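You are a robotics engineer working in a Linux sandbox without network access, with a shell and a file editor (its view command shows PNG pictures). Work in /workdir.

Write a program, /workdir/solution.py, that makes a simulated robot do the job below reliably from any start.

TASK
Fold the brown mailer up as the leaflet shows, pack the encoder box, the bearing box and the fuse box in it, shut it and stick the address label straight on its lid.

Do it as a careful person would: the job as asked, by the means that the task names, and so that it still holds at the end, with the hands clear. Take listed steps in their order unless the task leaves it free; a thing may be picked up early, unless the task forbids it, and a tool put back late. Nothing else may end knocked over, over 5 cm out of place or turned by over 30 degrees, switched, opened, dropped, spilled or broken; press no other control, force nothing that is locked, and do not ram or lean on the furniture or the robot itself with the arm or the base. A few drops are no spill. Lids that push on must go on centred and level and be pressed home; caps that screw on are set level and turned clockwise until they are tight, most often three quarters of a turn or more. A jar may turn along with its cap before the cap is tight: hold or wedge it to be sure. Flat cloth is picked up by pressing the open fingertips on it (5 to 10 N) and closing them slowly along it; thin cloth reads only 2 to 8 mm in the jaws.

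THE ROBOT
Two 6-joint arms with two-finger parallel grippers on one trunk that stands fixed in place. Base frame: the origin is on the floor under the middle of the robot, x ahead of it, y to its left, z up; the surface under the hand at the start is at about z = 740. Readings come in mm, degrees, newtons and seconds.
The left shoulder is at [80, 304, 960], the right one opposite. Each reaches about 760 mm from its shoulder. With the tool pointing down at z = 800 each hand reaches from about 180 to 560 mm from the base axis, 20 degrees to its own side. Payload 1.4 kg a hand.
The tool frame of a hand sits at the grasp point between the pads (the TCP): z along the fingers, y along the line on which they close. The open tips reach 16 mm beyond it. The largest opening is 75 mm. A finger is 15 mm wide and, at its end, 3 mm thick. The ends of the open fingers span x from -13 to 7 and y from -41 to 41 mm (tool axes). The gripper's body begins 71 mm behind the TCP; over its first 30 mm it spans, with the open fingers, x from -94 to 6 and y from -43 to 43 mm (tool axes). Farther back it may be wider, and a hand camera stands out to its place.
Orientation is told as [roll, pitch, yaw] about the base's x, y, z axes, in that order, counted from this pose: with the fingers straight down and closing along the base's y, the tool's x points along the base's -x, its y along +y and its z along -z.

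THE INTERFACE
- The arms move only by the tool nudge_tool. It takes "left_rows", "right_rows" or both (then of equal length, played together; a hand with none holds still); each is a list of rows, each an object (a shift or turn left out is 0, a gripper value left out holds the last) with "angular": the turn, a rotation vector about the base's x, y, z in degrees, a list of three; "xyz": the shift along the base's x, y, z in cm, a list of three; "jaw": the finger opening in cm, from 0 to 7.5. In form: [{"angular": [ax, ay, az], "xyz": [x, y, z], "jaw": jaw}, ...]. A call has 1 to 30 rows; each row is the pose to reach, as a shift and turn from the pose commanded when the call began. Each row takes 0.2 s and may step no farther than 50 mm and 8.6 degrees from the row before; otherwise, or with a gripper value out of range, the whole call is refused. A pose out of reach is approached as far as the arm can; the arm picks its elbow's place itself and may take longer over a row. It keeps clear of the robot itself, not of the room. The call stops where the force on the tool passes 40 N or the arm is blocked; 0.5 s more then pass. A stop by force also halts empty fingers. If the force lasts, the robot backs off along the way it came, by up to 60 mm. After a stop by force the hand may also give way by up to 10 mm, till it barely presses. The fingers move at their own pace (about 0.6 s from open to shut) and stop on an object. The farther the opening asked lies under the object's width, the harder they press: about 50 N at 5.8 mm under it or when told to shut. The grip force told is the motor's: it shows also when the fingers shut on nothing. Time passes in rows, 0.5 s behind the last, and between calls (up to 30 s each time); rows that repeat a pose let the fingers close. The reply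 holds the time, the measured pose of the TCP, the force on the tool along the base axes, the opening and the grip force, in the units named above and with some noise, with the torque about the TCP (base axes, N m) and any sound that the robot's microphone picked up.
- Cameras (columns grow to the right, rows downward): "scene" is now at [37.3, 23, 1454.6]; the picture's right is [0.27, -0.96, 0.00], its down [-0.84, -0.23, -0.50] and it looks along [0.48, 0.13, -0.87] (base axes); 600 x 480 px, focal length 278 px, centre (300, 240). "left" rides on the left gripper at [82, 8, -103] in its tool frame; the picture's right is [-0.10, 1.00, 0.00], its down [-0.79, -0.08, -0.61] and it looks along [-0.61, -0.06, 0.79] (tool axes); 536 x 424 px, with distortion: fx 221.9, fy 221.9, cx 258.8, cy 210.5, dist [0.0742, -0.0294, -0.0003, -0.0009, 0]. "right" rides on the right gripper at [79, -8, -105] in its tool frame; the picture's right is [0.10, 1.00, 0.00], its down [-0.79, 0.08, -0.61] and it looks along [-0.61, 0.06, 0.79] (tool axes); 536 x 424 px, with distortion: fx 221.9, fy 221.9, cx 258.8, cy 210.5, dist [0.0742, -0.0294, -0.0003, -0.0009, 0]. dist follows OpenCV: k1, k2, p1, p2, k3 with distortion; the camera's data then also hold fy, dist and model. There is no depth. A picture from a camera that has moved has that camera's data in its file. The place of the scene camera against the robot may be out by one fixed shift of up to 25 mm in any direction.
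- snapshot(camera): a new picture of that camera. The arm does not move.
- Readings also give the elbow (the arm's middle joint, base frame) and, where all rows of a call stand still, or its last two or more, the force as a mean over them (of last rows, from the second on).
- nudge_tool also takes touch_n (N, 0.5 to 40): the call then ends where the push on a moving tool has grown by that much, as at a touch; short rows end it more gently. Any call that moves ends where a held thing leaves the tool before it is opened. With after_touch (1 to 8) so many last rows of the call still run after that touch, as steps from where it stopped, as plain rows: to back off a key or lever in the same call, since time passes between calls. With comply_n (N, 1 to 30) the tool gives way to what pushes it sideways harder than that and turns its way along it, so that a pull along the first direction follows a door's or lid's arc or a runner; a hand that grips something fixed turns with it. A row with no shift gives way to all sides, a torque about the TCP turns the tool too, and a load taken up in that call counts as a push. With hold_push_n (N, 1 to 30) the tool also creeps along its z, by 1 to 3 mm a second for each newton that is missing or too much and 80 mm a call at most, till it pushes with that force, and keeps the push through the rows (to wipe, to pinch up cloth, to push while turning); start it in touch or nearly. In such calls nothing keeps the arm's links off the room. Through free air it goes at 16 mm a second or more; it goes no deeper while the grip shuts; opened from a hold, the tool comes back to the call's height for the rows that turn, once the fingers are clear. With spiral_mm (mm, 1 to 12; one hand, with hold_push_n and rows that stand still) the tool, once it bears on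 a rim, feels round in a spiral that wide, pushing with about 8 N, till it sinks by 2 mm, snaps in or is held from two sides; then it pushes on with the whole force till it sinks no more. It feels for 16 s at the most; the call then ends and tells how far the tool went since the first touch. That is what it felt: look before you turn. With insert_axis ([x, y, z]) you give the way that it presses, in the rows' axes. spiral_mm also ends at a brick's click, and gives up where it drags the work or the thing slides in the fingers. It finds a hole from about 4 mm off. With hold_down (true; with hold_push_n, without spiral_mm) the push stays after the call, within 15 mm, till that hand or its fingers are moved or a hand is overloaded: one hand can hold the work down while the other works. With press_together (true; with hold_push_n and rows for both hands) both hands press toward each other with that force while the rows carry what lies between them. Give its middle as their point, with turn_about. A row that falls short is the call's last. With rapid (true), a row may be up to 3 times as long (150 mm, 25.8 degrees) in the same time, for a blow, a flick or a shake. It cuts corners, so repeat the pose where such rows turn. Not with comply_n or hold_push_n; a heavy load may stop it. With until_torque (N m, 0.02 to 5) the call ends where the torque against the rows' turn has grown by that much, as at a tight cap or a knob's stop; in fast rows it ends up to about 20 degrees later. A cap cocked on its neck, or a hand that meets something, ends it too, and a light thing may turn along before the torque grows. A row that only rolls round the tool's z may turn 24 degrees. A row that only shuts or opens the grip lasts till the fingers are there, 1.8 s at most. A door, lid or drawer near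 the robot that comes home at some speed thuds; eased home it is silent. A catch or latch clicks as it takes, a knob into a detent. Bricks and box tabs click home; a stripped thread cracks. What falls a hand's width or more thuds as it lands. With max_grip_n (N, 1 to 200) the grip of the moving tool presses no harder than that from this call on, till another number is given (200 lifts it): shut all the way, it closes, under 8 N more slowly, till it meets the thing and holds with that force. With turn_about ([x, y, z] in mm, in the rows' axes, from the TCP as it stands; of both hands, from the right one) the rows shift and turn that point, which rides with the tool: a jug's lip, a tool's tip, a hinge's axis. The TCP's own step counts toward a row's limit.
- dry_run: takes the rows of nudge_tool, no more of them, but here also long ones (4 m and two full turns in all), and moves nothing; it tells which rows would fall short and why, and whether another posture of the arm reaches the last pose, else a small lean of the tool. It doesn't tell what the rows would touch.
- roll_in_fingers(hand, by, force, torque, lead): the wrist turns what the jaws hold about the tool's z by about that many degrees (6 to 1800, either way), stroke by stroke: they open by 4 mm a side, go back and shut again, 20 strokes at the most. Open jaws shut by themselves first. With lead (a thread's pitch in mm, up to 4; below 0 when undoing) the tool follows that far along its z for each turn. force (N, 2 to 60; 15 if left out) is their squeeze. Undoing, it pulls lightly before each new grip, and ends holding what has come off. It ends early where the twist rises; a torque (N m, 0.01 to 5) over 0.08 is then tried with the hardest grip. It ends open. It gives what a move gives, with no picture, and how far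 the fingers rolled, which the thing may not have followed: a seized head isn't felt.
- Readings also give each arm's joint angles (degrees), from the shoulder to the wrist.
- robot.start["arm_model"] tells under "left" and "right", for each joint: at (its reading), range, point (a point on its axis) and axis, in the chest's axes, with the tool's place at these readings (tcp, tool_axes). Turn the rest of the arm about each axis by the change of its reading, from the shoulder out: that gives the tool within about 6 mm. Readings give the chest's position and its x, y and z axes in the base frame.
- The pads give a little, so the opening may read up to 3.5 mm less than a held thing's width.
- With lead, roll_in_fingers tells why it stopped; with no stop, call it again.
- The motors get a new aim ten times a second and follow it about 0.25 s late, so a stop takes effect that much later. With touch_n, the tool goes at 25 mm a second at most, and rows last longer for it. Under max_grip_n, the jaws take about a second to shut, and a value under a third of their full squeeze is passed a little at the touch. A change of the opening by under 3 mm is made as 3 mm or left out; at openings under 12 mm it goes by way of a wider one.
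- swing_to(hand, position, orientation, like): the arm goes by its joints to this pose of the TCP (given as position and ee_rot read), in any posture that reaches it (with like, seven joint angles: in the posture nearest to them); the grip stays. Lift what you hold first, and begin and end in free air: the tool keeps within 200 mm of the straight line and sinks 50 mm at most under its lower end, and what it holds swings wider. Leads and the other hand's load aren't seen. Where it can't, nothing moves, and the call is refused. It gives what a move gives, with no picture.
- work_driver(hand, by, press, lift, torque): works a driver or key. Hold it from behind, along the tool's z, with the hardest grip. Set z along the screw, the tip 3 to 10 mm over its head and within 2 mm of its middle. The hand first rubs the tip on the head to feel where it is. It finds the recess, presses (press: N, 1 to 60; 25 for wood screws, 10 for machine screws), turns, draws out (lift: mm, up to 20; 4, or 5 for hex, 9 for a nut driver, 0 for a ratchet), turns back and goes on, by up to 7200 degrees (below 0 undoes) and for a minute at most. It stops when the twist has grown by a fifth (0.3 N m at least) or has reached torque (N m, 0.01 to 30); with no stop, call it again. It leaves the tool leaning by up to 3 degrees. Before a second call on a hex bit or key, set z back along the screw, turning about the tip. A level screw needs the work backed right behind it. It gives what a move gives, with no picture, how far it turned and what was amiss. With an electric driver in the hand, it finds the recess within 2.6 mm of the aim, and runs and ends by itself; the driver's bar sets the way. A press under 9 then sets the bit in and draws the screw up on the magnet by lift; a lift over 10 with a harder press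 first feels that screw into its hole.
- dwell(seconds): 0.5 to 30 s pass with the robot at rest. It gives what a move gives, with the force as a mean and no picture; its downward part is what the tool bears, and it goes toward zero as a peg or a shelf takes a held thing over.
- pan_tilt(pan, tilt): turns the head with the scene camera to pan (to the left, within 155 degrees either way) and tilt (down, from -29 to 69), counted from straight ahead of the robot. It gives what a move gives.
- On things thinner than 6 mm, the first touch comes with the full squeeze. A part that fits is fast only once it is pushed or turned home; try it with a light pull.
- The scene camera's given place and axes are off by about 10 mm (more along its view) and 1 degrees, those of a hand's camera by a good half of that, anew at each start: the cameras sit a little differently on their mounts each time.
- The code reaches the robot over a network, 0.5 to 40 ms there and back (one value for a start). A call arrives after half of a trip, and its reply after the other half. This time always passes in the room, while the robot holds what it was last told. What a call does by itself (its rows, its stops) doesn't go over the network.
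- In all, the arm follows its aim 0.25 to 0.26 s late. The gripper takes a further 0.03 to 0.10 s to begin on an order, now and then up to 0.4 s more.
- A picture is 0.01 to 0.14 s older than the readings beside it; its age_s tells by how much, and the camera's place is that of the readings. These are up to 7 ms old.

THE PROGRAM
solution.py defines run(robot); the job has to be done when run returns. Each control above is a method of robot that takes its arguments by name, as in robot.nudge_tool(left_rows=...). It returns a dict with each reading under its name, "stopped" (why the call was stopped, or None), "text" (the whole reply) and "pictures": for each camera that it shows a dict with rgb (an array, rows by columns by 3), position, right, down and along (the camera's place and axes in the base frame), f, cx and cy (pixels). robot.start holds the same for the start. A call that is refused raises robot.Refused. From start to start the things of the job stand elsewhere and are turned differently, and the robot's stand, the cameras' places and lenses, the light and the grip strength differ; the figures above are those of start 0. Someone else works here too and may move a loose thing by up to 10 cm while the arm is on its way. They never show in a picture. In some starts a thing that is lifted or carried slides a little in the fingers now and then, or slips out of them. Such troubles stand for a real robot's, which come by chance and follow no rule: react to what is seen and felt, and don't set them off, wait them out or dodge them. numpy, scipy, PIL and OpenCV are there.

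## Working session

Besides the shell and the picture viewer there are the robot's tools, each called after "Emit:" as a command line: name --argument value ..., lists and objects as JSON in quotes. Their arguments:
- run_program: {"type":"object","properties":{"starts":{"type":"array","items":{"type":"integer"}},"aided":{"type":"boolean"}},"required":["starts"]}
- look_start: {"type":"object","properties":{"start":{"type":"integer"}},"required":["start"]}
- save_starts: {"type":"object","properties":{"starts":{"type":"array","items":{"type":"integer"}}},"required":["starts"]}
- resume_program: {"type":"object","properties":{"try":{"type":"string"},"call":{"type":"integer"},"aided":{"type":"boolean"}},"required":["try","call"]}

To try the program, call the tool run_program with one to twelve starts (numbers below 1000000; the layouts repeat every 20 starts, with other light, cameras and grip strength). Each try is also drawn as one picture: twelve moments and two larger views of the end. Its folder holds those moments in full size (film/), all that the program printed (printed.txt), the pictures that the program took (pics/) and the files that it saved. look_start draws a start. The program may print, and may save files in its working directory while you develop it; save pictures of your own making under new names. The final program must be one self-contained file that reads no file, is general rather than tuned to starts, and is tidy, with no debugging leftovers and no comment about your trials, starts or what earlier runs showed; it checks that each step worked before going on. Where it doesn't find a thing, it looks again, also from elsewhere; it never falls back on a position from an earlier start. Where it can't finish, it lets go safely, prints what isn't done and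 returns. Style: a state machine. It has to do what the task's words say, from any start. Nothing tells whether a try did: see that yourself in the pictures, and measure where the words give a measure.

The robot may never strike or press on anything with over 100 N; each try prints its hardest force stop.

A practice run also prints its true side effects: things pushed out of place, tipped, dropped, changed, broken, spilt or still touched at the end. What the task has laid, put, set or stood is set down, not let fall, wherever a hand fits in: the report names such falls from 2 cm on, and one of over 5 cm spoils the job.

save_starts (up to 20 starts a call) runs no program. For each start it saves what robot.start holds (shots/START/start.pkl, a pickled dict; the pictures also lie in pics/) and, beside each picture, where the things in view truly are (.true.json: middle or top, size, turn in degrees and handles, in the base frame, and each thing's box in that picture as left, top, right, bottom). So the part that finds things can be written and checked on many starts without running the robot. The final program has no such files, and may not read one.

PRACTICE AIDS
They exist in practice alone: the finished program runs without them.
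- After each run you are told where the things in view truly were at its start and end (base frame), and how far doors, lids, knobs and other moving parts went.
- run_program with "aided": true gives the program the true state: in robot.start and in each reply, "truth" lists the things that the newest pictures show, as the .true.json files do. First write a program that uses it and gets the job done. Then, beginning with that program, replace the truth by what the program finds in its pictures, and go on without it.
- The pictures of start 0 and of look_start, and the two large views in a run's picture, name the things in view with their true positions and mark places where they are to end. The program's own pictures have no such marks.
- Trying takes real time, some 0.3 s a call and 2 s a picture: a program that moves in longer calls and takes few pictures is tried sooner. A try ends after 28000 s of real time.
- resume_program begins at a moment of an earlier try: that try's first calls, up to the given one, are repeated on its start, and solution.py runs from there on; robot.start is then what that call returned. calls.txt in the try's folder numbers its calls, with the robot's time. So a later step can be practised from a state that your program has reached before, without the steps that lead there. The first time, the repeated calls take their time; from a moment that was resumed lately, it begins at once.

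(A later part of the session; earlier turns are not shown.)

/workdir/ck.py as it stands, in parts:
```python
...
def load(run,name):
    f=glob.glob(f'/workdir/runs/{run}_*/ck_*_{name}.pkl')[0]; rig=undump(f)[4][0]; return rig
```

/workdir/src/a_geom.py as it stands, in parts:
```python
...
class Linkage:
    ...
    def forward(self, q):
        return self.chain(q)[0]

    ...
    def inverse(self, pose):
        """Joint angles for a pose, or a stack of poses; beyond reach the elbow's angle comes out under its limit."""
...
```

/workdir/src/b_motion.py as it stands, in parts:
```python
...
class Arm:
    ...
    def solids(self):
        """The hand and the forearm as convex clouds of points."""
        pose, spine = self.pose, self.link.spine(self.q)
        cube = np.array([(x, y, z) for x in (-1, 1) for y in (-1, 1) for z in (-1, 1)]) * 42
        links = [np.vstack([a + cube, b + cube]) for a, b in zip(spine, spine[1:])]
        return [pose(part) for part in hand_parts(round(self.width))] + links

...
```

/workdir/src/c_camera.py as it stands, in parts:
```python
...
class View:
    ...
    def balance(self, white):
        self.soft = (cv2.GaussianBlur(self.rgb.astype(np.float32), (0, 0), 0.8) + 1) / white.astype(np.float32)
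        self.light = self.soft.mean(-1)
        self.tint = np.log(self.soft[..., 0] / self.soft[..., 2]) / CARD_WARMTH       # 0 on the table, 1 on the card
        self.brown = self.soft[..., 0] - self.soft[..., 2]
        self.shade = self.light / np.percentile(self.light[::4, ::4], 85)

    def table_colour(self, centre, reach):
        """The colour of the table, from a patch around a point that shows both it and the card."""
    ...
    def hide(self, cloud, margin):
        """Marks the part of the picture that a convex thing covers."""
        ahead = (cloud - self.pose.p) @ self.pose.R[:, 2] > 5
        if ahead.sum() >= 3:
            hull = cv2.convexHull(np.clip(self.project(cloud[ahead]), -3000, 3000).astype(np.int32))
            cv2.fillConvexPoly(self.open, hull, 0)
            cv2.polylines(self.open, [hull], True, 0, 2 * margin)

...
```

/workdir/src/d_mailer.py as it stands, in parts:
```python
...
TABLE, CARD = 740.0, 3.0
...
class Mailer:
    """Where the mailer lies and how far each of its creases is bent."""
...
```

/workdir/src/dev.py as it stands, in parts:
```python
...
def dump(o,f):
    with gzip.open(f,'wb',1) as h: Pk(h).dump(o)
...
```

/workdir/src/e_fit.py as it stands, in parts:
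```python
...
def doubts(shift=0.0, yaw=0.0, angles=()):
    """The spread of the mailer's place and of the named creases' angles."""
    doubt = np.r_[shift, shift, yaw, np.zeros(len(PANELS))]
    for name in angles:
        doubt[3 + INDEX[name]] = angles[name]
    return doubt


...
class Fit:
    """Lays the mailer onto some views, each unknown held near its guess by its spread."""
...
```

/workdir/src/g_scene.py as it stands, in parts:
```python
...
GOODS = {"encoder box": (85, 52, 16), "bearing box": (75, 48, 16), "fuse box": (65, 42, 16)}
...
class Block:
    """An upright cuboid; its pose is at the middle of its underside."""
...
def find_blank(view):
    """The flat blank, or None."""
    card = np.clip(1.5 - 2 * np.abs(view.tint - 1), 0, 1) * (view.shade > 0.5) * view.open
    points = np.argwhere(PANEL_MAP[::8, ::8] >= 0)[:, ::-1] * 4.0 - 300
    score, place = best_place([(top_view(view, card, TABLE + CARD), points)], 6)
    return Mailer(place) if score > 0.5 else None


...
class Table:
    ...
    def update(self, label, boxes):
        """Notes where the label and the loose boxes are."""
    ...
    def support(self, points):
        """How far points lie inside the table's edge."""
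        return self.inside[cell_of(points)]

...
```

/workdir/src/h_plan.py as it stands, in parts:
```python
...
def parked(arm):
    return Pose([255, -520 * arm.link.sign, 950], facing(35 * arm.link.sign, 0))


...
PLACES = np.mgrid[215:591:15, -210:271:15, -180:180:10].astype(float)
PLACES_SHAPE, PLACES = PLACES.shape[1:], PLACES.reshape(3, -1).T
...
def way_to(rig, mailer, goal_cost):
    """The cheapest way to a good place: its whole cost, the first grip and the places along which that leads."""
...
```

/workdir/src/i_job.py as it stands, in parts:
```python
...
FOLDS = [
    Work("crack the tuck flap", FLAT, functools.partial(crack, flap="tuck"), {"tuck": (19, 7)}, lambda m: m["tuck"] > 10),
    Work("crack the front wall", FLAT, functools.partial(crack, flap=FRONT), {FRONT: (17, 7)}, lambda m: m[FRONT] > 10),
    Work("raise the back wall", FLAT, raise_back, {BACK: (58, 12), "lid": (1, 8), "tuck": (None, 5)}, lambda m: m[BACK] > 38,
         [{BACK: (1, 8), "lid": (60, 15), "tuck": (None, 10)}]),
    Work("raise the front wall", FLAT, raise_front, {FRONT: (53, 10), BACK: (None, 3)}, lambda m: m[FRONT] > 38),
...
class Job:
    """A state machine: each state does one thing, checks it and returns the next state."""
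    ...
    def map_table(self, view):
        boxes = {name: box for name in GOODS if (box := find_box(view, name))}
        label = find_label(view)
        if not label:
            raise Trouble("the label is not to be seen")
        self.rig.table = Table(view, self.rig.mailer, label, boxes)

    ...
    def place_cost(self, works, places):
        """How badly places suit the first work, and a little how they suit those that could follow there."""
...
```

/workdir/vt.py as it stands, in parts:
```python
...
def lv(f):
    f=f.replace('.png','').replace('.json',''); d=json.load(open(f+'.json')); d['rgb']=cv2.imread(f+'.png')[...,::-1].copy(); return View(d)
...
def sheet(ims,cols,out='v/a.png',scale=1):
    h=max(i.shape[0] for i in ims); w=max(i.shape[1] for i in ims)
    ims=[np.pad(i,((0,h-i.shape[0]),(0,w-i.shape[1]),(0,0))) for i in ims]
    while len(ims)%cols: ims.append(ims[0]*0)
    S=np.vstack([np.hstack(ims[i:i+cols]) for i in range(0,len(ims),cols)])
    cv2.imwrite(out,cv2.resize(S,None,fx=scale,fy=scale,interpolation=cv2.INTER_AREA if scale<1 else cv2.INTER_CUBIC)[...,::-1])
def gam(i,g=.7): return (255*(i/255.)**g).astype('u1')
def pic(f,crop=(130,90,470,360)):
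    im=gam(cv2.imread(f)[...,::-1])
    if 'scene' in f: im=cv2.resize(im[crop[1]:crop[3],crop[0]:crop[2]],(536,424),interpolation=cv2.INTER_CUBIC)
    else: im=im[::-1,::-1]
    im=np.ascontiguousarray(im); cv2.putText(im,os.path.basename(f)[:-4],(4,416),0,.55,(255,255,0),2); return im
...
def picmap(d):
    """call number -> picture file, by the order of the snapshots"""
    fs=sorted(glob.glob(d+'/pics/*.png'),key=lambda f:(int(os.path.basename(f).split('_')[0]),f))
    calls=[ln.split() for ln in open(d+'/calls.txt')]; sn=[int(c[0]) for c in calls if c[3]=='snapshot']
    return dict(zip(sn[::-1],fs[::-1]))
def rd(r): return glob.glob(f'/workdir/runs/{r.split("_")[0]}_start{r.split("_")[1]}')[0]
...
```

Emit:
run_program --starts '[114,115,117,119,121,122,124,130]' --aided false

```text
start 114: the program ran to its end; ended at 1185 s after 701 calls; force stops 0; side effects: none; picture: runs/174_start114/film.png
truly, at the start (base frame, mm): brown mailer middle [236.0, -8.0, 741.0], turned -89.0 degrees; encoder box middle [221.0, 291.0, 748.0], turned 124.0 degrees; brown mailer inside top [240.0, -8.0, 743.0], turned -89.0 degrees; bearing box middle [405.0, 459.0, 748.0], turned 178.0 degrees; fuse box middle [351.0, 372.0, 748.0], turned 5.0 degrees; address label middle [464.0, -269.0, 815.0], turned -56.0 degrees; brown mailer back wall middle [319.0, -7.0, 741.0], turned to -0.0 degrees (shut 90.0, open 0.0); brown mailer front wall middle [153.0, -10.0, 741.0], turned to -0.0 degrees (shut 90.0, open 0.0); brown mailer left back ear middle [315.0, 99.0, 741.0], turned to 0.0 degrees (shut 90.0, open 0.0); brown mailer left outer wall middle [233.0, 117.0, 741.0], turned to -0.0 degrees (shut 90.0, open 0.0); brown mailer right back ear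 middle [319.0, -112.0, 741.0], turned to 0.0 degrees (shut 90.0, open 0.0); brown mailer left inner wall middle [232.0, 196.0, 741.0], turned to -0.0 degrees (shut 90.0, open 0.0); brown mailer right outer wall middle [238.0, -133.0, 741.0], turned to -0.0 degrees (shut 90.0, open 0.0); brown mailer lid middle [400.0, -5.0, 741.0], turned to -0.0 degrees (shut 90.0, open 0.0); brown mailer left front ear middle [152.0, 96.0, 741.0], turned to -0.0 degrees (shut 90.0, open 0.0); brown mailer left wall top middle [233.0, 157.0, 741.0], turned to -0.0 degrees (shut 90.0, open 0.0)
truly, at the end (base frame, mm): address label middle [395.0, 23.0, 814.0], turned -41.0 degrees; label feeder middle [503.0, -243.0, 777.0], turned -56.0 degrees
truly, parts that move: brown mailer back wall turns from 90 (shut) to 0 (open) degrees: -0 at the start, -0 to 128.2 on the way, 91 at the end; brown mailer front wall turns from 90 (shut) to 0 (open) degrees: -0 at the start, -0 to 110.8 on the way, 89.3 at the end; brown mailer left back ear turns from 90 (shut) to 0 (open) degrees: 0 at the start, 0 to 112.4 on the way, 89.4 at the end; brown mailer left outer wall turns from 90 (shut) to 0 (open) degrees: -0 at the start, -0.1 to 105.5 on the way, 89.6 at the end; brown mailer right back ear turns from 90 (shut) to 0 (open) degrees: 0 at the start, -0.1 to 113.6 on the way, 89.4 at the end; brown mailer left inner wall turns from 90 (shut) to 0 (open) degrees: -0 at the start, -0.1 to 104.8 on the way, 88.8 at the end; brown mailer right outer wall turns from 90 (shut) to 0 (open) degrees: -0 at the start, -0.2 to 106.3 on the way, 89.6 at the end; brown mailer lid turns from 90 (shut) to 0 (open) degrees: -0 at the start, -102.6 to 91.5 on the way, 91.5 at the end
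The mailer is folded, packed, shut and labelled.

start 115: the program ran to its end; ended at 1376 s after 843 calls; force stops 1, the hardest at 40 N; side effects: none; picture: runs/174_start115/film.png
truly, at the start (base frame, mm): brown mailer middle [269.0, -54.0, 741.0], turned -81.0 degrees; encoder box middle [358.0, 211.0, 748.0], turned 65.0 degrees; brown mailer inside top [273.0, -53.0, 743.0], turned -81.0 degrees; bearing box middle [231.0, 300.0, 748.0], turned -40.0 degrees; fuse box middle [502.0, 292.0, 748.0], turned 30.0 degrees; address label middle [318.0, -391.0, 815.0], turned -121.0 degrees; brown mailer left inner wall middle [235.0, 147.0, 741.0], turned to -0.0 degrees (shut 90.0, open 0.0); brown mailer left back ear middle [332.0, 64.0, 741.0], turned to 0.0 degrees (shut 90.0, open 0.0); brown mailer left wall top middle [242.0, 109.0, 741.0], turned to -0.0 degrees (shut 90.0, open 0.0); brown mailer left lid wing middle [412.0, 75.0, 741.0], turned to 0.0 degrees (shut 90.0, open 0.0); brown mailer left outer wall middle [248.0, 70.0, 741.0], turned to -0.0 degrees (shut 90.0, open 0.0); brown mailer front wall middle [187.0, -67.0, 741.0], turned to -0.0 degrees (shut 90.0, open 0.0); brown mailer back wall middle [351.0, -40.0, 741.0], turned to -0.0 degrees (shut 90.0, open 0.0); brown mailer right outer wall middle [289.0, -177.0, 741.0], turned to -0.0 degrees (shut 90.0, open 0.0); brown mailer right front ear middle [206.0, -171.0, 741.0], turned to -0.0 degrees (shut 90.0, open 0.0); brown mailer right back ear middle [366.0, -144.0, 741.0], turned to 0.0 degrees (shut 90.0, open 0.0)
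truly, at the end (base frame, mm): address label middle [377.0, 84.0, 814.0], turned -51.0 degrees; label feeder middle [358.0, -415.0, 777.0], turned -121.0 degrees; brown mailer left wall top middle [315.0, 170.0, 815.0], turned to 89.1 degrees (shut 90.0, open 0.0); brown mailer left outer wall middle [313.0, 172.0, 778.0], turned to 89.6 degrees (shut 90.0, open 0.0); brown mailer left inner wall middle [317.0, 167.0, 779.0], turned to 90.4 degrees (shut 90.0, open 0.0); brown mailer left lid wing middle [323.0, 164.0, 786.0], turned to 93.2 degrees (shut 90.0, open 0.0); mobile phone middle [620.0, -520.0, 744.0], turned 7.0 degrees
truly, parts that move: brown mailer left inner wall turns from 90 (shut) to 0 (open) degrees: -0 at the start, -0 to 107.1 on the way, 90.4 at the end; brown mailer left back ear turns from 90 (shut) to 0 (open) degrees: 0 at the start, 0 to 110.5 on the way, 89.4 at the end; brown mailer left wall top turns from 90 (shut) to 0 (open) degrees: -0 at the start, -0 to 128.5 on the way, 89.1 at the end; brown mailer left lid wing turns from 90 (shut) to 0 (open) degrees: 0 at the start, 0 to 172 on the way, 93.2 at the end; brown mailer left outer wall turns from 90 (shut) to 0 (open) degrees: -0 at the start, -0.1 to 103.9 on the way, 89.6 at the end; brown mailer front wall turns from 90 (shut) to 0 (open) degrees: -0 at the start, -0 to 112.8 on the way, 89.3 at the end; brown mailer back wall turns from 90 (shut) to 0 (open) degrees: -0 at the start, -0.1 to 130.4 on the way, 91 at the end; brown mailer right outer wall turns from 90 (shut) to 0 (open) degrees: -0 at the start, -0.3 to 105.4 on the way, 89.6 at the end
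fold: a move was cut short (stopped in row 5 (left hand): the force on the tool passed its limit at 40 N (the readings are from after the stop); the commanded pose is now the measured one)
The mailer is folded, packed, shut and labelled.

start 117: the program ran to its end; ended at 386 s after 273 calls; force stops 1, the hardest at 40 N; side effects: parcel on the floor; picture: runs/174_start117/film.png
truly, at the start (base frame, mm): brown mailer middle [419.0, -168.0, 741.0], turned -50.0 degrees; encoder box middle [573.0, 164.0, 748.0], turned -149.0 degrees; brown mailer inside top [422.0, -165.0, 743.0], turned -50.0 degrees; bearing box middle [416.0, 235.0, 748.0], turned 124.0 degrees; fuse box middle [643.0, 354.0, 748.0], turned 152.0 degrees; address label middle [446.0, -454.0, 815.0], turned -69.0 degrees; brown mailer left front ear middle [289.0, -140.0, 741.0], turned to -0.0 degrees (shut 90.0, open 0.0); brown mailer left outer wall middle [338.0, -72.0, 741.0], turned to -0.0 degrees (shut 90.0, open 0.0); brown mailer left wall top middle [313.0, -42.0, 741.0], turned to -0.0 degrees (shut 90.0, open 0.0); brown mailer left inner wall middle [288.0, -12.0, 741.0], turned to -0.0 degrees (shut 90.0, open 0.0); brown mailer front wall middle [356.0, -221.0, 741.0], turned to -0.0 degrees (shut 90.0, open 0.0); brown mailer left back ear middle [413.0, -35.0, 741.0], turned to 0.0 degrees (shut 90.0, open 0.0); brown mailer back wall middle [483.0, -114.0, 741.0], turned to -0.0 degrees (shut 90.0, open 0.0); brown mailer left lid wing middle [477.0, 16.0, 741.0], turned to 0.0 degrees (shut 90.0, open 0.0); brown mailer right front ear middle [425.0, -301.0, 741.0], turned to -0.0 degrees (shut 90.0, open 0.0); brown mailer right outer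 wall middle [500.0, -263.0, 741.0], turned to -0.0 degrees (shut 90.0, open 0.0)
truly, at the end (base frame, mm): encoder box middle [436.0, 498.0, 748.0], turned -153.0 degrees; bearing box middle [522.0, 440.0, 748.0], turned -163.0 degrees; fuse box middle [337.0, 498.0, 748.0], turned -145.0 degrees; address label middle [446.0, -454.0, 815.0], turned -69.0 degrees; label feeder middle [490.0, -437.0, 777.0], turned -69.0 degrees
truly, parts that move: brown mailer left front ear turns from 90 (shut) to 0 (open) degrees: -0 at the start, -0 to 0.3 on the way, 0.3 at the end; brown mailer left outer wall turns from 90 (shut) to 0 (open) degrees: -0 at the start, -0 to -0 on the way, -0 at the end; brown mailer left wall top turns from 90 (shut) to 0 (open) degrees: -0 at the start, -0.1 to -0 on the way, -0.1 at the end; brown mailer left inner wall turns from 90 (shut) to 0 (open) degrees: -0 at the start, -0 to -0 on the way, -0 at the end; brown mailer front wall turns from 90 (shut) to 0 (open) degrees: -0 at the start, -0 to 1 on the way, 0.9 at the end; brown mailer left back ear turns from 90 (shut) to 0 (open) degrees: 0 at the start, 0 to 0.2 on the way, 0.2 at the end; brown mailer back wall turns from 90 (shut) to 0 (open) degrees: -0 at the start, -1.3 to -0 on the way, -1.2 at the end; brown mailer left lid wing turns from 90 (shut) to 0 (open) degrees: 0 at the start, 0 to 0.1 on the way, 0.1 at the end
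centre: a move was cut short (stopped in row 2 (left hand): the force on the tool passed its limit at 40 N (the readings are from after the stop); the commanded pose is now the measured one)
centre: the mailer does not look as it should
fold: the mailer does not look as it should
fold: the mailer does not look as it should
fold: the mailer does not look as it should
fold: the mailer does not look as it should
fold: the mailer does not look as it should
fold: the mailer does not look as it should
fold: the mailer does not look as it should
fold: the mailer does not look as it should
Gave up in the state 'fold'. Not done: crack the tuck flap, crack the front wall, raise the back wall, raise the front wall, turn the left ears in, roll the left side in, turn the right ears in, roll the right side in, set the walls upright, fold the right wing, fold the left wing, open the lid, bend the tuck flap, pack the encoder box, pack the bearing box, pack the fuse box, shut the lid, stick the label on.

start 119: the program ran to its end; ended at 1287 s after 766 calls; force stops 0; side effects: none; picture: runs/174_start119/film.png
truly, at the start (base frame, mm): brown mailer middle [451.0, 8.0, 741.0], turned -73.0 degrees; encoder box middle [472.0, 424.0, 748.0], turned -57.0 degrees; brown mailer inside top [455.0, 9.0, 743.0], turned -73.0 degrees; bearing box middle [528.0, 270.0, 748.0], turned 175.0 degrees; fuse box middle [567.0, 354.0, 748.0], turned 97.0 degrees; address label middle [538.0, -283.0, 815.0], turned -93.0 degrees; brown mailer front wall middle [373.0, -17.0, 741.0], turned to -0.0 degrees (shut 90.0, open 0.0); brown mailer right front ear middle [405.0, -117.0, 741.0], turned to -0.0 degrees (shut 90.0, open 0.0); brown mailer left front ear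 middle [342.0, 84.0, 741.0], turned to -0.0 degrees (shut 90.0, open 0.0); brown mailer right outer wall middle [489.0, -111.0, 741.0], turned to -0.0 degrees (shut 90.0, open 0.0); brown mailer right wall top middle [501.0, -149.0, 741.0], turned to -0.0 degrees (shut 90.0, open 0.0); brown mailer right inner wall middle [512.0, -186.0, 741.0], turned to -0.0 degrees (shut 90.0, open 0.0); brown mailer left outer wall middle [414.0, 127.0, 741.0], turned to -0.0 degrees (shut 90.0, open 0.0); brown mailer back wall middle [531.0, 33.0, 741.0], turned to -0.0 degrees (shut 90.0, open 0.0); brown mailer right back ear middle [561.0, -68.0, 741.0], turned to 0.0 degrees (shut 90.0, open 0.0); brown mailer left wall top middle [402.0, 165.0, 741.0], turned to -0.0 degrees (shut 90.0, open 0.0)
truly, at the end (base frame, mm): address label middle [411.0, 23.0, 814.0], turned -42.0 degrees; label feeder middle [585.0, -286.0, 777.0], turned -93.0 degrees
truly, parts that move: brown mailer front wall turns from 90 (shut) to 0 (open) degrees: -0 at the start, -0 to 111.6 on the way, 89.3 at the end; brown mailer right front ear turns from 90 (shut) to 0 (open) degrees: -0 at the start, -0.1 to 113.3 on the way, 89.4 at the end; brown mailer left front ear turns from 90 (shut) to 0 (open) degrees: -0 at the start, -0 to 113 on the way, 89.4 at the end; brown mailer right outer wall turns from 90 (shut) to 0 (open) degrees: -0 at the start, -0.3 to 106.3 on the way, 89.6 at the end; brown mailer right wall top turns from 90 (shut) to 0 (open) degrees: -0 at the start, -0.7 to 129 on the way, 90.9 at the end; brown mailer right inner wall turns from 90 (shut) to 0 (open) degrees: -0 at the start, -0 to 107.4 on the way, 88.5 at the end; brown mailer left outer wall turns from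 90 (shut) to 0 (open) degrees: -0 at the start, -0.1 to 106.2 on the way, 89.6 at the end; brown mailer back wall turns from 90 (shut) to 0 (open) degrees: -0 at the start, -0.1 to 129.1 on the way, 91 at the end
The mailer is folded, packed, shut and labelled.

start 121: the program ran to its end; ended at 1308 s after 782 calls; force stops 1, the hardest at 40 N; side effects: none; picture: runs/174_start121/film.png
truly, at the start (base frame, mm): brown mailer middle [427.0, -65.0, 741.0], turned 126.0 degrees; encoder box middle [253.0, 381.0, 748.0], turned 120.0 degrees; brown mailer inside top [423.0, -68.0, 743.0], turned 126.0 degrees; bearing box middle [396.0, 306.0, 748.0], turned 122.0 degrees; fuse box middle [193.0, 179.0, 748.0], turned 61.0 degrees; address label middle [409.0, -426.0, 815.0], turned -85.0 degrees; brown mailer right inner wall middle [307.0, 100.0, 741.0], turned to -0.0 degrees (shut 90.0, open 0.0); brown mailer right wall top middle [330.0, 68.0, 741.0], turned to -0.0 degrees (shut 90.0, open 0.0); brown mailer right front ear middle [431.0, 68.0, 741.0], turned to -0.0 degrees (shut 90.0, open 0.0); brown mailer lid middle [293.0, -162.0, 741.0], turned to -0.0 degrees (shut 90.0, open 0.0); brown mailer back wall middle [359.0, -114.0, 741.0], turned to -0.0 degrees (shut 90.0, open 0.0); brown mailer right outer wall middle [353.0, 36.0, 741.0], turned to -0.0 degrees (shut 90.0, open 0.0); brown mailer right lid wing middle [234.0, -77.0, 741.0], turned to 0.0 degrees (shut 90.0, open 0.0); brown mailer right back ear middle [299.0, -28.0, 741.0], turned to 0.0 degrees (shut 90.0, open 0.0); brown mailer tuck flap middle [230.0, -207.0, 741.0], turned to -0.0 degrees (shut 90.0, open 0.0); brown mailer left lid wing middle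 [355.0, -245.0, 741.0], turned to 0.0 degrees (shut 90.0, open 0.0)
truly, at the end (base frame, mm): address label middle [410.0, 32.0, 814.0], turned -40.0 degrees; label feeder middle [457.0, -423.0, 777.0], turned -85.0 degrees; mobile phone middle [620.0, -520.0, 744.0], turned 7.0 degrees
truly, parts that move: brown mailer right inner wall turns from 90 (shut) to 0 (open) degrees: -0 at the start, -0 to 95.4 on the way, 89 at the end; brown mailer right wall top turns from 90 (shut) to 0 (open) degrees: -0 at the start, -0.3 to 130.9 on the way, 90.4 at the end; brown mailer right front ear turns from 90 (shut) to 0 (open) degrees: -0 at the start, -0 to 111.8 on the way, 89.4 at the end; brown mailer lid turns from 90 (shut) to 0 (open) degrees: -0 at the start, -100.8 to 91.5 on the way, 91.5 at the end; brown mailer back wall turns from 90 (shut) to 0 (open) degrees: -0 at the start, -0.1 to 127.5 on the way, 91 at the end; brown mailer right outer wall turns from 90 (shut) to 0 (open) degrees: -0 at the start, -0.2 to 105.5 on the way, 89.6 at the end; brown mailer right lid wing turns from 90 (shut) to 0 (open) degrees: 0 at the start, 0 to 172 on the way, 90.3 at the end; brown mailer right back ear turns from 90 (shut) to 0 (open) degrees: 0 at the start, -0.1 to 113.2 on the way, 89.4 at the end
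fold: a move was cut short (stopped in row 7 (left hand): the force on the tool passed its limit at 40 N (the readings are from after the stop); the commanded pose is now the measured one)
The mailer is folded, packed, shut and labelled.

start 122: the program ran to its end; ended at 1328 s after 818 calls; force stops 1, the hardest at 40 N; side effects: none; picture: runs/174_start122/film.png
truly, at the start (base frame, mm): brown mailer middle [479.0, -148.0, 741.0], turned -97.0 degrees; encoder box middle [666.0, 289.0, 748.0], turned -157.0 degrees; brown mailer inside top [483.0, -149.0, 743.0], turned -97.0 degrees; bearing box middle [454.0, 398.0, 748.0], turned 180.0 degrees; fuse box middle [482.0, 261.0, 748.0], turned -129.0 degrees; address label middle [633.0, -437.0, 815.0], turned -56.0 degrees; brown mailer right inner wall middle [455.0, -351.0, 741.0], turned to -0.0 degrees (shut 90.0, open 0.0); brown mailer right wall top middle [459.0, -312.0, 741.0], turned to -0.0 degrees (shut 90.0, open 0.0); brown mailer right outer wall middle [464.0, -272.0, 741.0], turned to -0.0 degrees (shut 90.0, open 0.0); brown mailer right front ear middle [386.0, -243.0, 741.0], turned to -0.0 degrees (shut 90.0, open 0.0); brown mailer right back ear middle [547.0, -263.0, 741.0], turned to 0.0 degrees (shut 90.0, open 0.0); label feeder middle [672.0, -411.0, 777.0], turned -56.0 degrees; brown mailer front wall middle [397.0, -138.0, 741.0], turned to -0.0 degrees (shut 90.0, open 0.0); brown mailer right lid wing middle [628.0, -271.0, 741.0], turned to 0.0 degrees (shut 90.0, open 0.0)
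truly, at the end (base frame, mm): address label middle [409.0, 37.0, 814.0], turned -40.0 degrees; brown mailer left wall top middle [335.0, 105.0, 815.0], turned to 90.0 degrees (shut 90.0, open 0.0)
truly, parts that move: brown mailer right inner wall turns from 90 (shut) to 0 (open) degrees: -0 at the start, -0 to 106.9 on the way, 89.5 at the end; brown mailer right wall top turns from 90 (shut) to 0 (open) degrees: -0 at the start, -0.4 to 128.2 on the way, 90 at the end; brown mailer right outer wall turns from 90 (shut) to 0 (open) degrees: -0 at the start, -0.3 to 105.6 on the way, 89.6 at the end; brown mailer right front ear turns from 90 (shut) to 0 (open) degrees: -0 at the start, -0 to 112.6 on the way, 89.4 at the end; brown mailer right back ear turns from 90 (shut) to 0 (open) degrees: 0 at the start, 0 to 114 on the way, 89.4 at the end; brown mailer front wall turns from 90 (shut) to 0 (open) degrees: -0 at the start, -0 to 109.4 on the way, 89.3 at the end; brown mailer right lid wing turns from 90 (shut) to 0 (open) degrees: 0 at the start, 0 to 172 on the way, 92.3 at the end; brown mailer left front ear turns from 90 (shut) to 0 (open) degrees: -0 at the start, -0 to 111.9 on the way, 89.4 at the end
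fold: failed to crack the tuck flap
fold: a move was cut short (stopped in row 7 (left hand): the force on the tool passed its limit at 40 N (the readings are from after the stop); the commanded pose is now the measured one)
The mailer is folded, packed, shut and labelled.

start 124: the program ran to its end; ended at 1356 s after 820 calls; force stops 0; side effects: none; picture: runs/174_start124/film.png
truly, at the start (base frame, mm): brown mailer middle [381.0, 39.0, 741.0], turned -94.0 degrees; encoder box middle [578.0, 373.0, 748.0], turned 28.0 degrees; brown mailer inside top [385.0, 39.0, 743.0], turned -94.0 degrees; bearing box middle [576.0, 457.0, 748.0], turned 180.0 degrees; fuse box middle [517.0, 258.0, 748.0], turned -120.0 degrees; address label middle [377.0, -287.0, 815.0], turned -67.0 degrees; label feeder middle [420.0, -268.0, 777.0], turned -67.0 degrees; brown mailer right inner wall middle [368.0, -165.0, 741.0], turned to -0.0 degrees (shut 90.0, open 0.0); brown mailer right wall top middle [371.0, -126.0, 741.0], turned to -0.0 degrees (shut 90.0, open 0.0); brown mailer right outer wall middle [373.0, -86.0, 741.0], turned to -0.0 degrees (shut 90.0, open 0.0); brown mailer right front ear middle [293.0, -61.0, 741.0], turned to -0.0 degrees (shut 90.0, open 0.0); brown mailer right back ear middle [456.0, -71.0, 741.0], turned to 0.0 degrees (shut 90.0, open 0.0); brown mailer left inner wall middle [394.0, 242.0, 741.0], turned to -0.0 degrees (shut 90.0, open 0.0); brown mailer left wall top middle [391.0, 203.0, 741.0], turned to -0.0 degrees (shut 90.0, open 0.0); brown mailer right lid wing middle [537.0, -74.0, 741.0], turned to 0.0 degrees (shut 90.0, open 0.0)
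truly, at the end (base frame, mm): brown mailer inside top [420.0, 50.0, 743.0], turned -32.0 degrees; address label middle [426.0, 37.0, 814.0], turned -32.0 degrees; label feeder middle [421.0, -268.0, 777.0], turned -67.0 degrees
truly, parts that move: brown mailer right inner wall turns from 90 (shut) to 0 (open) degrees: -0 at the start, -0.1 to 95.6 on the way, 88.6 at the end; brown mailer right wall top turns from 90 (shut) to 0 (open) degrees: -0 at the start, -0.5 to 129.4 on the way, 90.8 at the end; brown mailer right outer wall turns from 90 (shut) to 0 (open) degrees: -0 at the start, -0.1 to 104.7 on the way, 89.6 at the end; brown mailer right front ear turns from 90 (shut) to 0 (open) degrees: -0 at the start, -0 to 111.8 on the way, 89.4 at the end; brown mailer right back ear turns from 90 (shut) to 0 (open) degrees: 0 at the start, 0 to 111.7 on the way, 89.4 at the end; brown mailer left inner wall turns from 90 (shut) to 0 (open) degrees: -0 at the start, -0 to 96.4 on the way, 88.6 at the end; brown mailer left wall top turns from 90 (shut) to 0 (open) degrees: -0 at the start, -0.3 to 127.1 on the way, 90.9 at the end; brown mailer right lid wing turns from 90 (shut) to 0 (open) degrees: 0 at the start, 0 to 169.6 on the way, 90.9 at the end
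fold: failed to set the walls upright
fold: failed to set the walls upright
The mailer is folded, packed, shut and labelled.

start 130: the program ran to its end; ended at 1383 s after 834 calls; force stops 1, the hardest at 40 N; side effects: none; picture: runs/174_start130/film.png
truly, at the start (base frame, mm): brown mailer middle [554.0, -13.0, 741.0], turned 86.0 degrees; encoder box middle [501.0, 313.0, 748.0], turned 49.0 degrees; brown mailer inside top [550.0, -12.0, 743.0], turned 86.0 degrees; bearing box middle [361.0, 230.0, 748.0], turned 39.0 degrees; fuse box middle [665.0, 416.0, 748.0], turned -168.0 degrees; address label middle [354.0, -393.0, 815.0], turned -95.0 degrees; brown mailer left lid wing middle [385.0, -105.0, 741.0], turned to 0.0 degrees (shut 90.0, open 0.0); brown mailer tuck flap middle [313.0, 3.0, 741.0], turned to -0.0 degrees (shut 90.0, open 0.0); brown mailer lid middle [390.0, -2.0, 741.0], turned to -0.0 degrees (shut 90.0, open 0.0); brown mailer left back ear middle [466.0, -112.0, 741.0], turned to 0.0 degrees (shut 90.0, open 0.0); brown mailer back wall middle [471.0, -7.0, 741.0], turned to -0.0 degrees (shut 90.0, open 0.0); brown mailer right lid wing middle [398.0, 101.0, 741.0], turned to 0.0 degrees (shut 90.0, open 0.0); brown mailer left outer wall middle [546.0, -137.0, 741.0], turned to -0.0 degrees (shut 90.0, open 0.0); brown mailer left wall top middle [543.0, -177.0, 741.0], turned to -0.0 degrees (shut 90.0, open 0.0); brown mailer left inner wall middle [541.0, -216.0, 741.0], turned to -0.0 degrees (shut 90.0, open 0.0); brown mailer right back ear middle [480.0, 98.0, 741.0], turned to 0.0 degrees (shut 90.0, open 0.0)
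truly, at the end (base frame, mm): address label middle [377.0, 36.0, 814.0], turned -53.0 degrees; label feeder middle [402.0, -398.0, 777.0], turned -95.0 degrees; brown mailer left wall top middle [317.0, 124.0, 814.0], turned to 90.6 degrees (shut 90.0, open 0.0); brown mailer left outer wall middle [315.0, 126.0, 778.0], turned to 89.6 degrees (shut 90.0, open 0.0); brown mailer left inner wall middle [319.0, 121.0, 779.0], turned to 88.8 degrees (shut 90.0, open 0.0); brown mailer left lid wing middle [325.0, 118.0, 786.0], turned to 93.5 degrees (shut 90.0, open 0.0)
truly, parts that move: brown mailer left lid wing turns from 90 (shut) to 0 (open) degrees: 0 at the start, 0 to 172 on the way, 93.5 at the end; brown mailer tuck flap turns from 90 (shut) to 0 (open) degrees: -0 at the start, -0 to 129.7 on the way, 88.4 at the end; brown mailer lid turns from 90 (shut) to 0 (open) degrees: -0 at the start, -101 to 91.5 on the way, 91.3 at the end; brown mailer left back ear turns from 90 (shut) to 0 (open) degrees: 0 at the start, 0 to 113.9 on the way, 89.4 at the end; brown mailer back wall turns from 90 (shut) to 0 (open) degrees: -0 at the start, -0 to 127.6 on the way, 91 at the end; brown mailer right lid wing turns from 90 (shut) to 0 (open) degrees: 0 at the start, 0 to 172 on the way, 91.2 at the end; brown mailer left outer wall turns from 90 (shut) to 0 (open) degrees: -0 at the start, -0.1 to 105.9 on the way, 89.6 at the end; brown mailer left wall top turns from 90 (shut) to 0 (open) degrees: -0 at the start, -1.5 to 121.9 on the way, 90.6 at the end
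fold: failed to turn the left ears in
fold: a move was cut short (stopped in row 3 (left hand): the force on the tool passed its limit at 40 N (the readings are from after the stop); the commanded pose is now the measured one)
The mailer is folded, packed, shut and labelled.
```

```bash
cd /workdir; python3 - <<'EOF'
from vt import *
d=rd('174_117'); pm=picmap(d)
calls={int(ln.split()[0]):ln.split() for ln in open(d+'/calls.txt')}
print(' '.join(f"{c}:{calls[c][1]}:{os.path.basename(pm[c])[:-4] if c in pm else calls[c][3][0]}" for c in range(95,200)))
fs=[pm[c] for c in sorted(pm) if c>95 and 'scene' in pm[c]][:9]
sheet([pic(f,crop=(100,110,500,400)) for f in fs],3,scale=.75)
EOF
ls runs/174_start117/film
```

```text
95:150.9:n 96:155.6:n 97:158.2:n 98:159.7:n 99:161.5:n 100:163.0:n 101:164.6:n 102:166.1:n 103:167.7:n 104:169.3:n 105:170.5:n 106:172.6:n 107:174.7:n 108:178.0:n 109:179.3:n 110:180.7:n 111:183.7:n 112:185.0:n 113:186.4:n 114:186.4:138_scene 115:187.6:d 116:188.7:d 117:189.8:d 118:189.8:142_left 119:189.9:143_right 120:194.1:n 121:196.9:n 122:198.5:n 123:200.2:n 124:201.8:n 125:203.3:n 126:204.9:n 127:206.4:n 128:208.0:n 129:208.9:n 130:210.8:n 131:214.1:n 132:217.1:n 133:217.1:159_scene 134:217.2:160_left 135:217.2:161_right 136:218.8:n 137:220.1:n 138:220.1:164_scene 139:220.2:165_left 140:220.2:166_right 141:224.1:n 142:227.3:n 143:228.4:d 144:229.6:d 145:230.7:d 146:230.7:172_left 147:230.8:173_scene 148:234.1:n 149:237.7:n 150:237.8:176_scene 151:237.8:177_left 152:238.9:d 153:240.1:d 154:240.1:180_right 155:241.7:n 156:242.9:n 157:242.9:183_scene 158:242.9:184_left 159:243.0:185_right 160:246.8:n 161:250.1:n 162:250.1:188_left 163:250.1:189_scene 164:253.5:n 165:257.3:n 166:257.3:192_scene 167:257.4:193_left 168:257.4:194_right 169:258.9:n 170:260.2:n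 171:260.2:197_scene 172:260.2:198_left 173:260.3:199_right 174:264.4:n 175:267.6:n 176:268.7:d 177:269.8:d 178:269.9:204_left 179:269.9:205_scene 180:273.2:n 181:276.9:n 182:276.9:208_scene 183:276.9:209_left 184:278.1:d 185:279.2:d 186:280.4:d 187:280.4:213_right 188:281.9:n 189:283.1:n 190:283.2:216_scene 191:283.2:217_left 192:283.3:218_right 193:287.1:n 194:290.3:n 195:290.3:221_left 196:290.4:222_scene 197:293.7:n 198:297.4:n 199:297.4:225_scene
00_0s.png
01_30s.png
02_70s.png
03_101s.png
04_147s.png
05_197s.png
06_257s.png
07_297s.png
08_325s.png
09_346s.png
10_368s.png
11_386s.png
```

View /workdir/v/a.png

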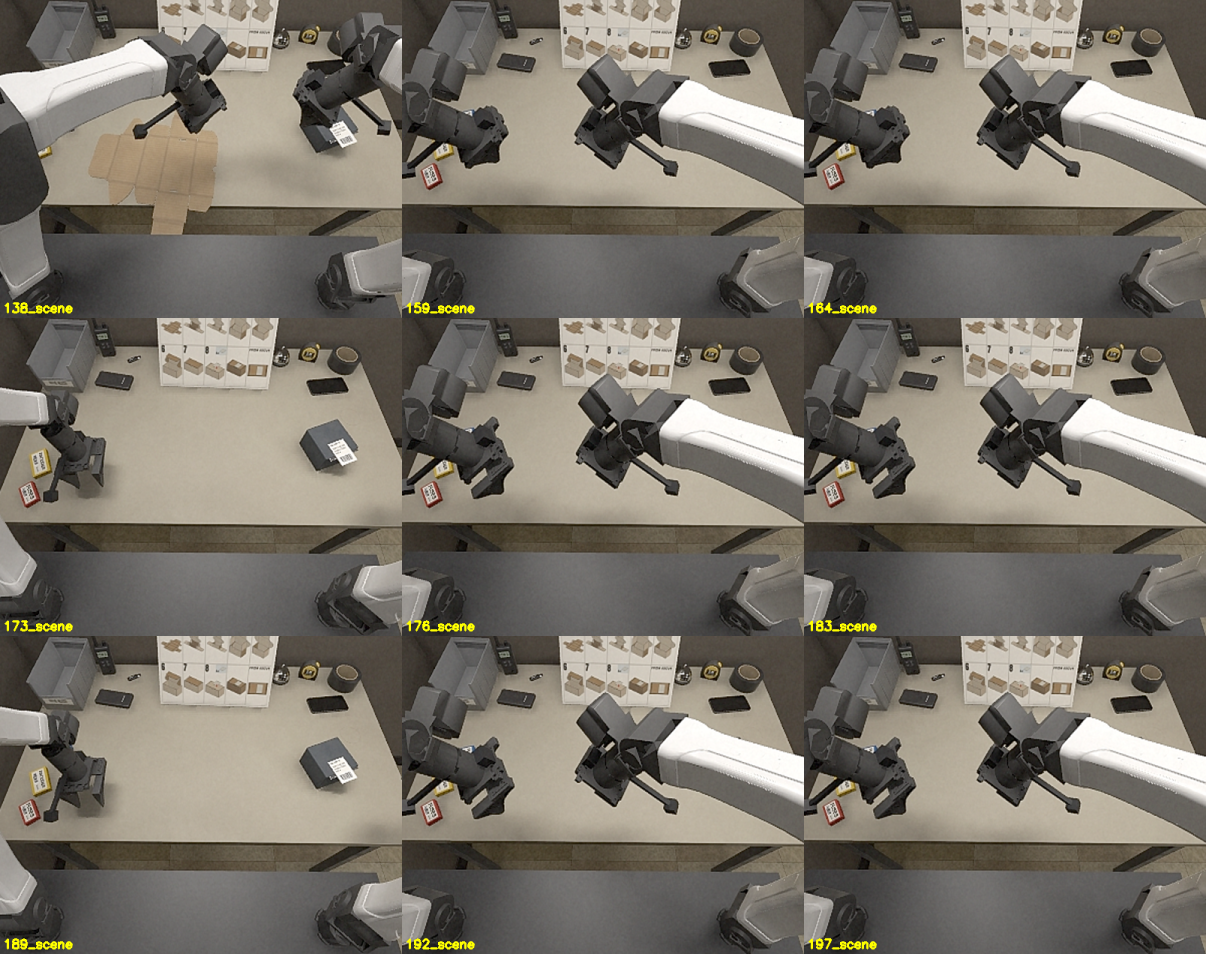

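```bash
cd /workdir; sed -n '213,232p' src/h_plan.py; sed -n '283,340p' src/h_plan.py
```

```text
        places = places[:1 + np.nonzero(np.abs(places[:, 2] - places[0, 2]) <= 62)[0].max()]
        while not (spots := self.choose(mailer, places)):
            if len(places) <= 2:
                return None
            places = places[:max(2, len(places) * 3 // 4)]
        rig, down = self.rig, -Z * self.FORCE
        tracks = {arm: [self.tools(arm, tip) for tip in placed(places, [spot])[:, 0]] for arm, spot in spots.items()}
        for arm, track in tracks.items():
            rig.reach(arm, track[0].shifted(35 * Z), 0)
        rig.play({arm: line(arm.goal, track[0].shifted(12 * Z)) + line(track[0].shifted(12 * Z), track[0], mm=6)
                  + [Step(track[0], push=down)] for arm, track in tracks.items()}, 1)
        for first in range(0, len(places) - 1, 5):
            rig.play({arm: self.stroke(arm, track[first:first + 6]) for arm, track in tracks.items()})
        rig.play({arm: [Step(arm.pose, push=down)] * 2 + [Step(arm.pose)] + line(arm.pose, arm.pose.shifted(Z * 60))
                  for arm in tracks})
        return places[-1]


class WallGrip:
    """Slides the mailer by an upright wall."""


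def grips_for(rig, mailer):
    """The ways in which the hands can move the mailer in its present shape."""
    locked = [s for s in (-1, 1) if mailer.locked(s)]
    both = [(arm, s) for arm in rig.arms.values() for s in (-1, 1)]
    if mailer["lid"] > 70 or (mailer["lid"] > -20 and mailer["tuck"] > 45):
        return []
    if len(locked) == 2 and mailer[FRONT] > 70:
        return [WallGrip(rig, arm, front_grip(s)) for arm, s in both]
    if locked:
        return [WallGrip(rig, arm, wall_grip(side, s)) for arm, s in both for side in locked]
    return [FrontPinch(rig, arm, s) for arm, s in both] if mailer[FRONT] > 32 else [Drag(rig)]


@functools.cache
def neighbours():
    """The pairs of neighbouring PLACES and the way between them."""
    index, pairs = np.arange(len(PLACES), dtype=np.int32).reshape(PLACES_SHAPE), []
    for offset in np.array(list(np.ndindex(3, 3, 3))[:13]) - 1:
        a, b = index.ravel(), np.roll(index, offset, (0, 1, 2)).ravel()
        near = (np.abs(PLACES[a, :2] - PLACES[b, :2]) <= GRID_STEP[:2]).all(1)
        pairs.append((a[near], b[near], np.full(near.sum(), np.linalg.norm(offset * [15, 15, 25]))))
    return [np.concatenate(column) for column in zip(*pairs)]


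def way_to(rig, mailer, goal_cost):
    """The cheapest way to a good place: its whole cost, the first grip and the places along which that leads."""
    grips, count, edges = grips_for(rig, mailer), len(PLACES), []
    if not grips:
        return np.inf, None, None
    a, b, length = neighbours()
    risk = shape_cost(rig.table, mailer, PLACES)
    for layer, grip in enumerate(grips, 1):
        good = grip.works(PLACES)
        both, nodes = good[a] & good[b], np.nonzero(good)[0].astype(np.int32)
        edges.append((a[both] + layer * count, b[both] + layer * count, (length * (1 + (risk[a] + risk[b]) / 300))[both]))
        edges.append((nodes, nodes + layer * count, np.full(len(nodes), REGRIP / 2)))
    rows, columns, weights = map(np.concatenate, zip(*edges))
    start = apart(PLACES, mailer.place, *GRID_STEP[1:]).argmin()
    graph = coo_matrix((weights, (rows, columns)), shape=(count * (len(grips) + 1),) * 2)
    far, before, _ = dijkstra(graph, False, start + count * np.arange(1, len(grips) + 1), True, min_only=True)
    total = far[:count] + goal_cost + risk + REGRIP / 2
    if np.isinf(total.min()):
        return np.inf, None, None
    path = [total.argmin()]
    while before[path[0]] >= 0:
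        path.insert(0, before[path[0]])
    held = np.array(path[:[node < count for node in path].index(True)])
    places = np.vstack([mailer.place, PLACES[held[len(held) > 1:] % count]])
    places[:, 2] = np.unwrap(places[:, 2], period=360)
    for _ in range(3):
        places[1:-1] = (places[:-2] + 2 * places[1:-1] + places[2:]) / 4
    return total.min(), grips[held[0] // count - 1], np.vstack([places[0], blend(places, 2)])
```

```bash
cd /workdir; cat > t52.py <<'EOF'
from vt import *
import pickle, solution
np.set_printoptions(precision=1,suppress=True,linewidth=200)
d=rd('174_117'); pm=picmap(d)
sc=[(c,pm[c]) for c in sorted(pm) if 'scene' in pm[c] and c<135]
print([(c,os.path.basename(f)) for c,f in sc])
v=lv(sc[0][1]); white=v.table_colour(np.array([440,0,TABLE]),(130,450)); v.balance(white)
TB=Mailer([419,-168,-50]); v.doubt=np.array([15.]*3+[1.]*3); v=Fit([v],TB,doubts()).views[0]; head=v.pose
class R: start=pickle.load(open('shots/17/start.pkl','rb')); Refused=ValueError
job=Job(R); rig=job.rig; rig.mailer=TB
for a in rig.arms.values():
    a.q=a.link.inverse(parked(a)); a.command=a.link.forward(a.q)
for solid in rig.left.solids()+rig.right.solids(): v.hide(solid,10)
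job.map_table(v)
boxes={n:Block(GOODS[n],p) for n,p in (('encoder box',(436,498,-153)),('bearing box',(522,440,-163)),('fuse box',(337,498,-145)))}
rig.table.update(rig.table.label,boxes)
print('support along x',[(x,round(float(rig.table.support(np.array([x,50,0.]))))) for x in (200,230,260,300)])
c,g,p=way_to(rig,TB,job.place_cost(FOLDS,PLACES)); print('plan1',c,p[::4],p[-1])
v2=lv(sc[-2][1]); v2.balance(white); v2.pose=head
b=find_blank(v2); m=Fit([v2],b,doubts(8,4)).mailer; print('seen at',sc[-2][0],m.place)
for guess in (p[-1],):
    for far in (10,45):
        f=Fit([v2],Mailer(guess),doubts(far,far/2.8)); print(far,f.mailer.place,f.agreeing,f.expected)
rig.mailer=m
c,g,p=way_to(rig,m,job.place_cost(FOLDS,PLACES)); print('plan2',c,p[::4],p[-1])
pickle.dump((head,white),open('/tmp/h117.pkl','wb'))
fs=[f for c,f in sc][-4:-1]+sorted(glob.glob(d+'/film/*.png'))[4:6]+[pm[118]]
ims=[pic(f,crop=(100,110,500,400)) if 'film' not in f else cv2.resize(gam(cv2.imread(f)[110:400,100:500,::-1]),(536,424)) for f in fs]
sheet(ims,3,scale=.75)
EOF
python3 t52.py; sed -n '60,114p' runs/174_start117/calls.txt | awk '{printf "%s:%s%s ",$1,$2,substr($4,1,1)}'
```

```text
[(3, '003_scene.png'), (4, '004_scene.png'), (59, '071_scene.png'), (60, '072_scene.png'), (114, '138_scene.png'), (133, '159_scene.png')]
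support along x [(200, -62), (230, -32), (260, -2), (300, 38)]
plan1 661.2976816818286 [[ 419.  -168.   -50. ]
 [ 437.4 -135.4  -50. ]
 [ 438.4 -105.   -48.9]
 [ 430.2  -75.   -43.4]
 [ 425.   -45.   -40. ]
 [ 418.   -15.   -35.3]
 [ 396.6   15.   -19.8]
 [ 380.    45.     0. ]] [380.  45.   0.]
seen at 114 [382.3  48.5  -6.9]
10 [382.8  47.9  -6.7] 223 319
45 [382.9  48.2  -6.9] 224 321
plan2 341.77050983124843 [[382.3  48.5  -6.9]] [380.  45.   0.]
60:88.9s 61:93.9n 62:95.0d 63:96.2d 64:96.2s 65:97.9n 66:99.8n 67:100.8n 68:102.1n 69:103.2n 70:106.5n 71:108.6n 72:110.6n 73:114.5n 74:115.7d 75:116.8d 76:117.9d 77:117.9s 78:119.7n 79:121.6n 80:122.5n 81:123.9n 82:125.0n 83:128.1n 84:130.4n 85:132.4n 86:136.5n 87:136.6s 88:138.2n 89:140.2n 90:141.1n 91:142.4n 92:143.6n 93:146.8n 94:149.0n 95:150.9n 96:155.6n 97:158.2n 98:159.7n 99:161.5n 100:163.0n 101:164.6n 102:166.1n 103:167.7n 104:169.3n 105:170.5n 106:172.6n 107:174.7n 108:178.0n 109:179.3n 110:180.7n 111:183.7n 112:185.0n 113:186.4n 114:186.4s 
```

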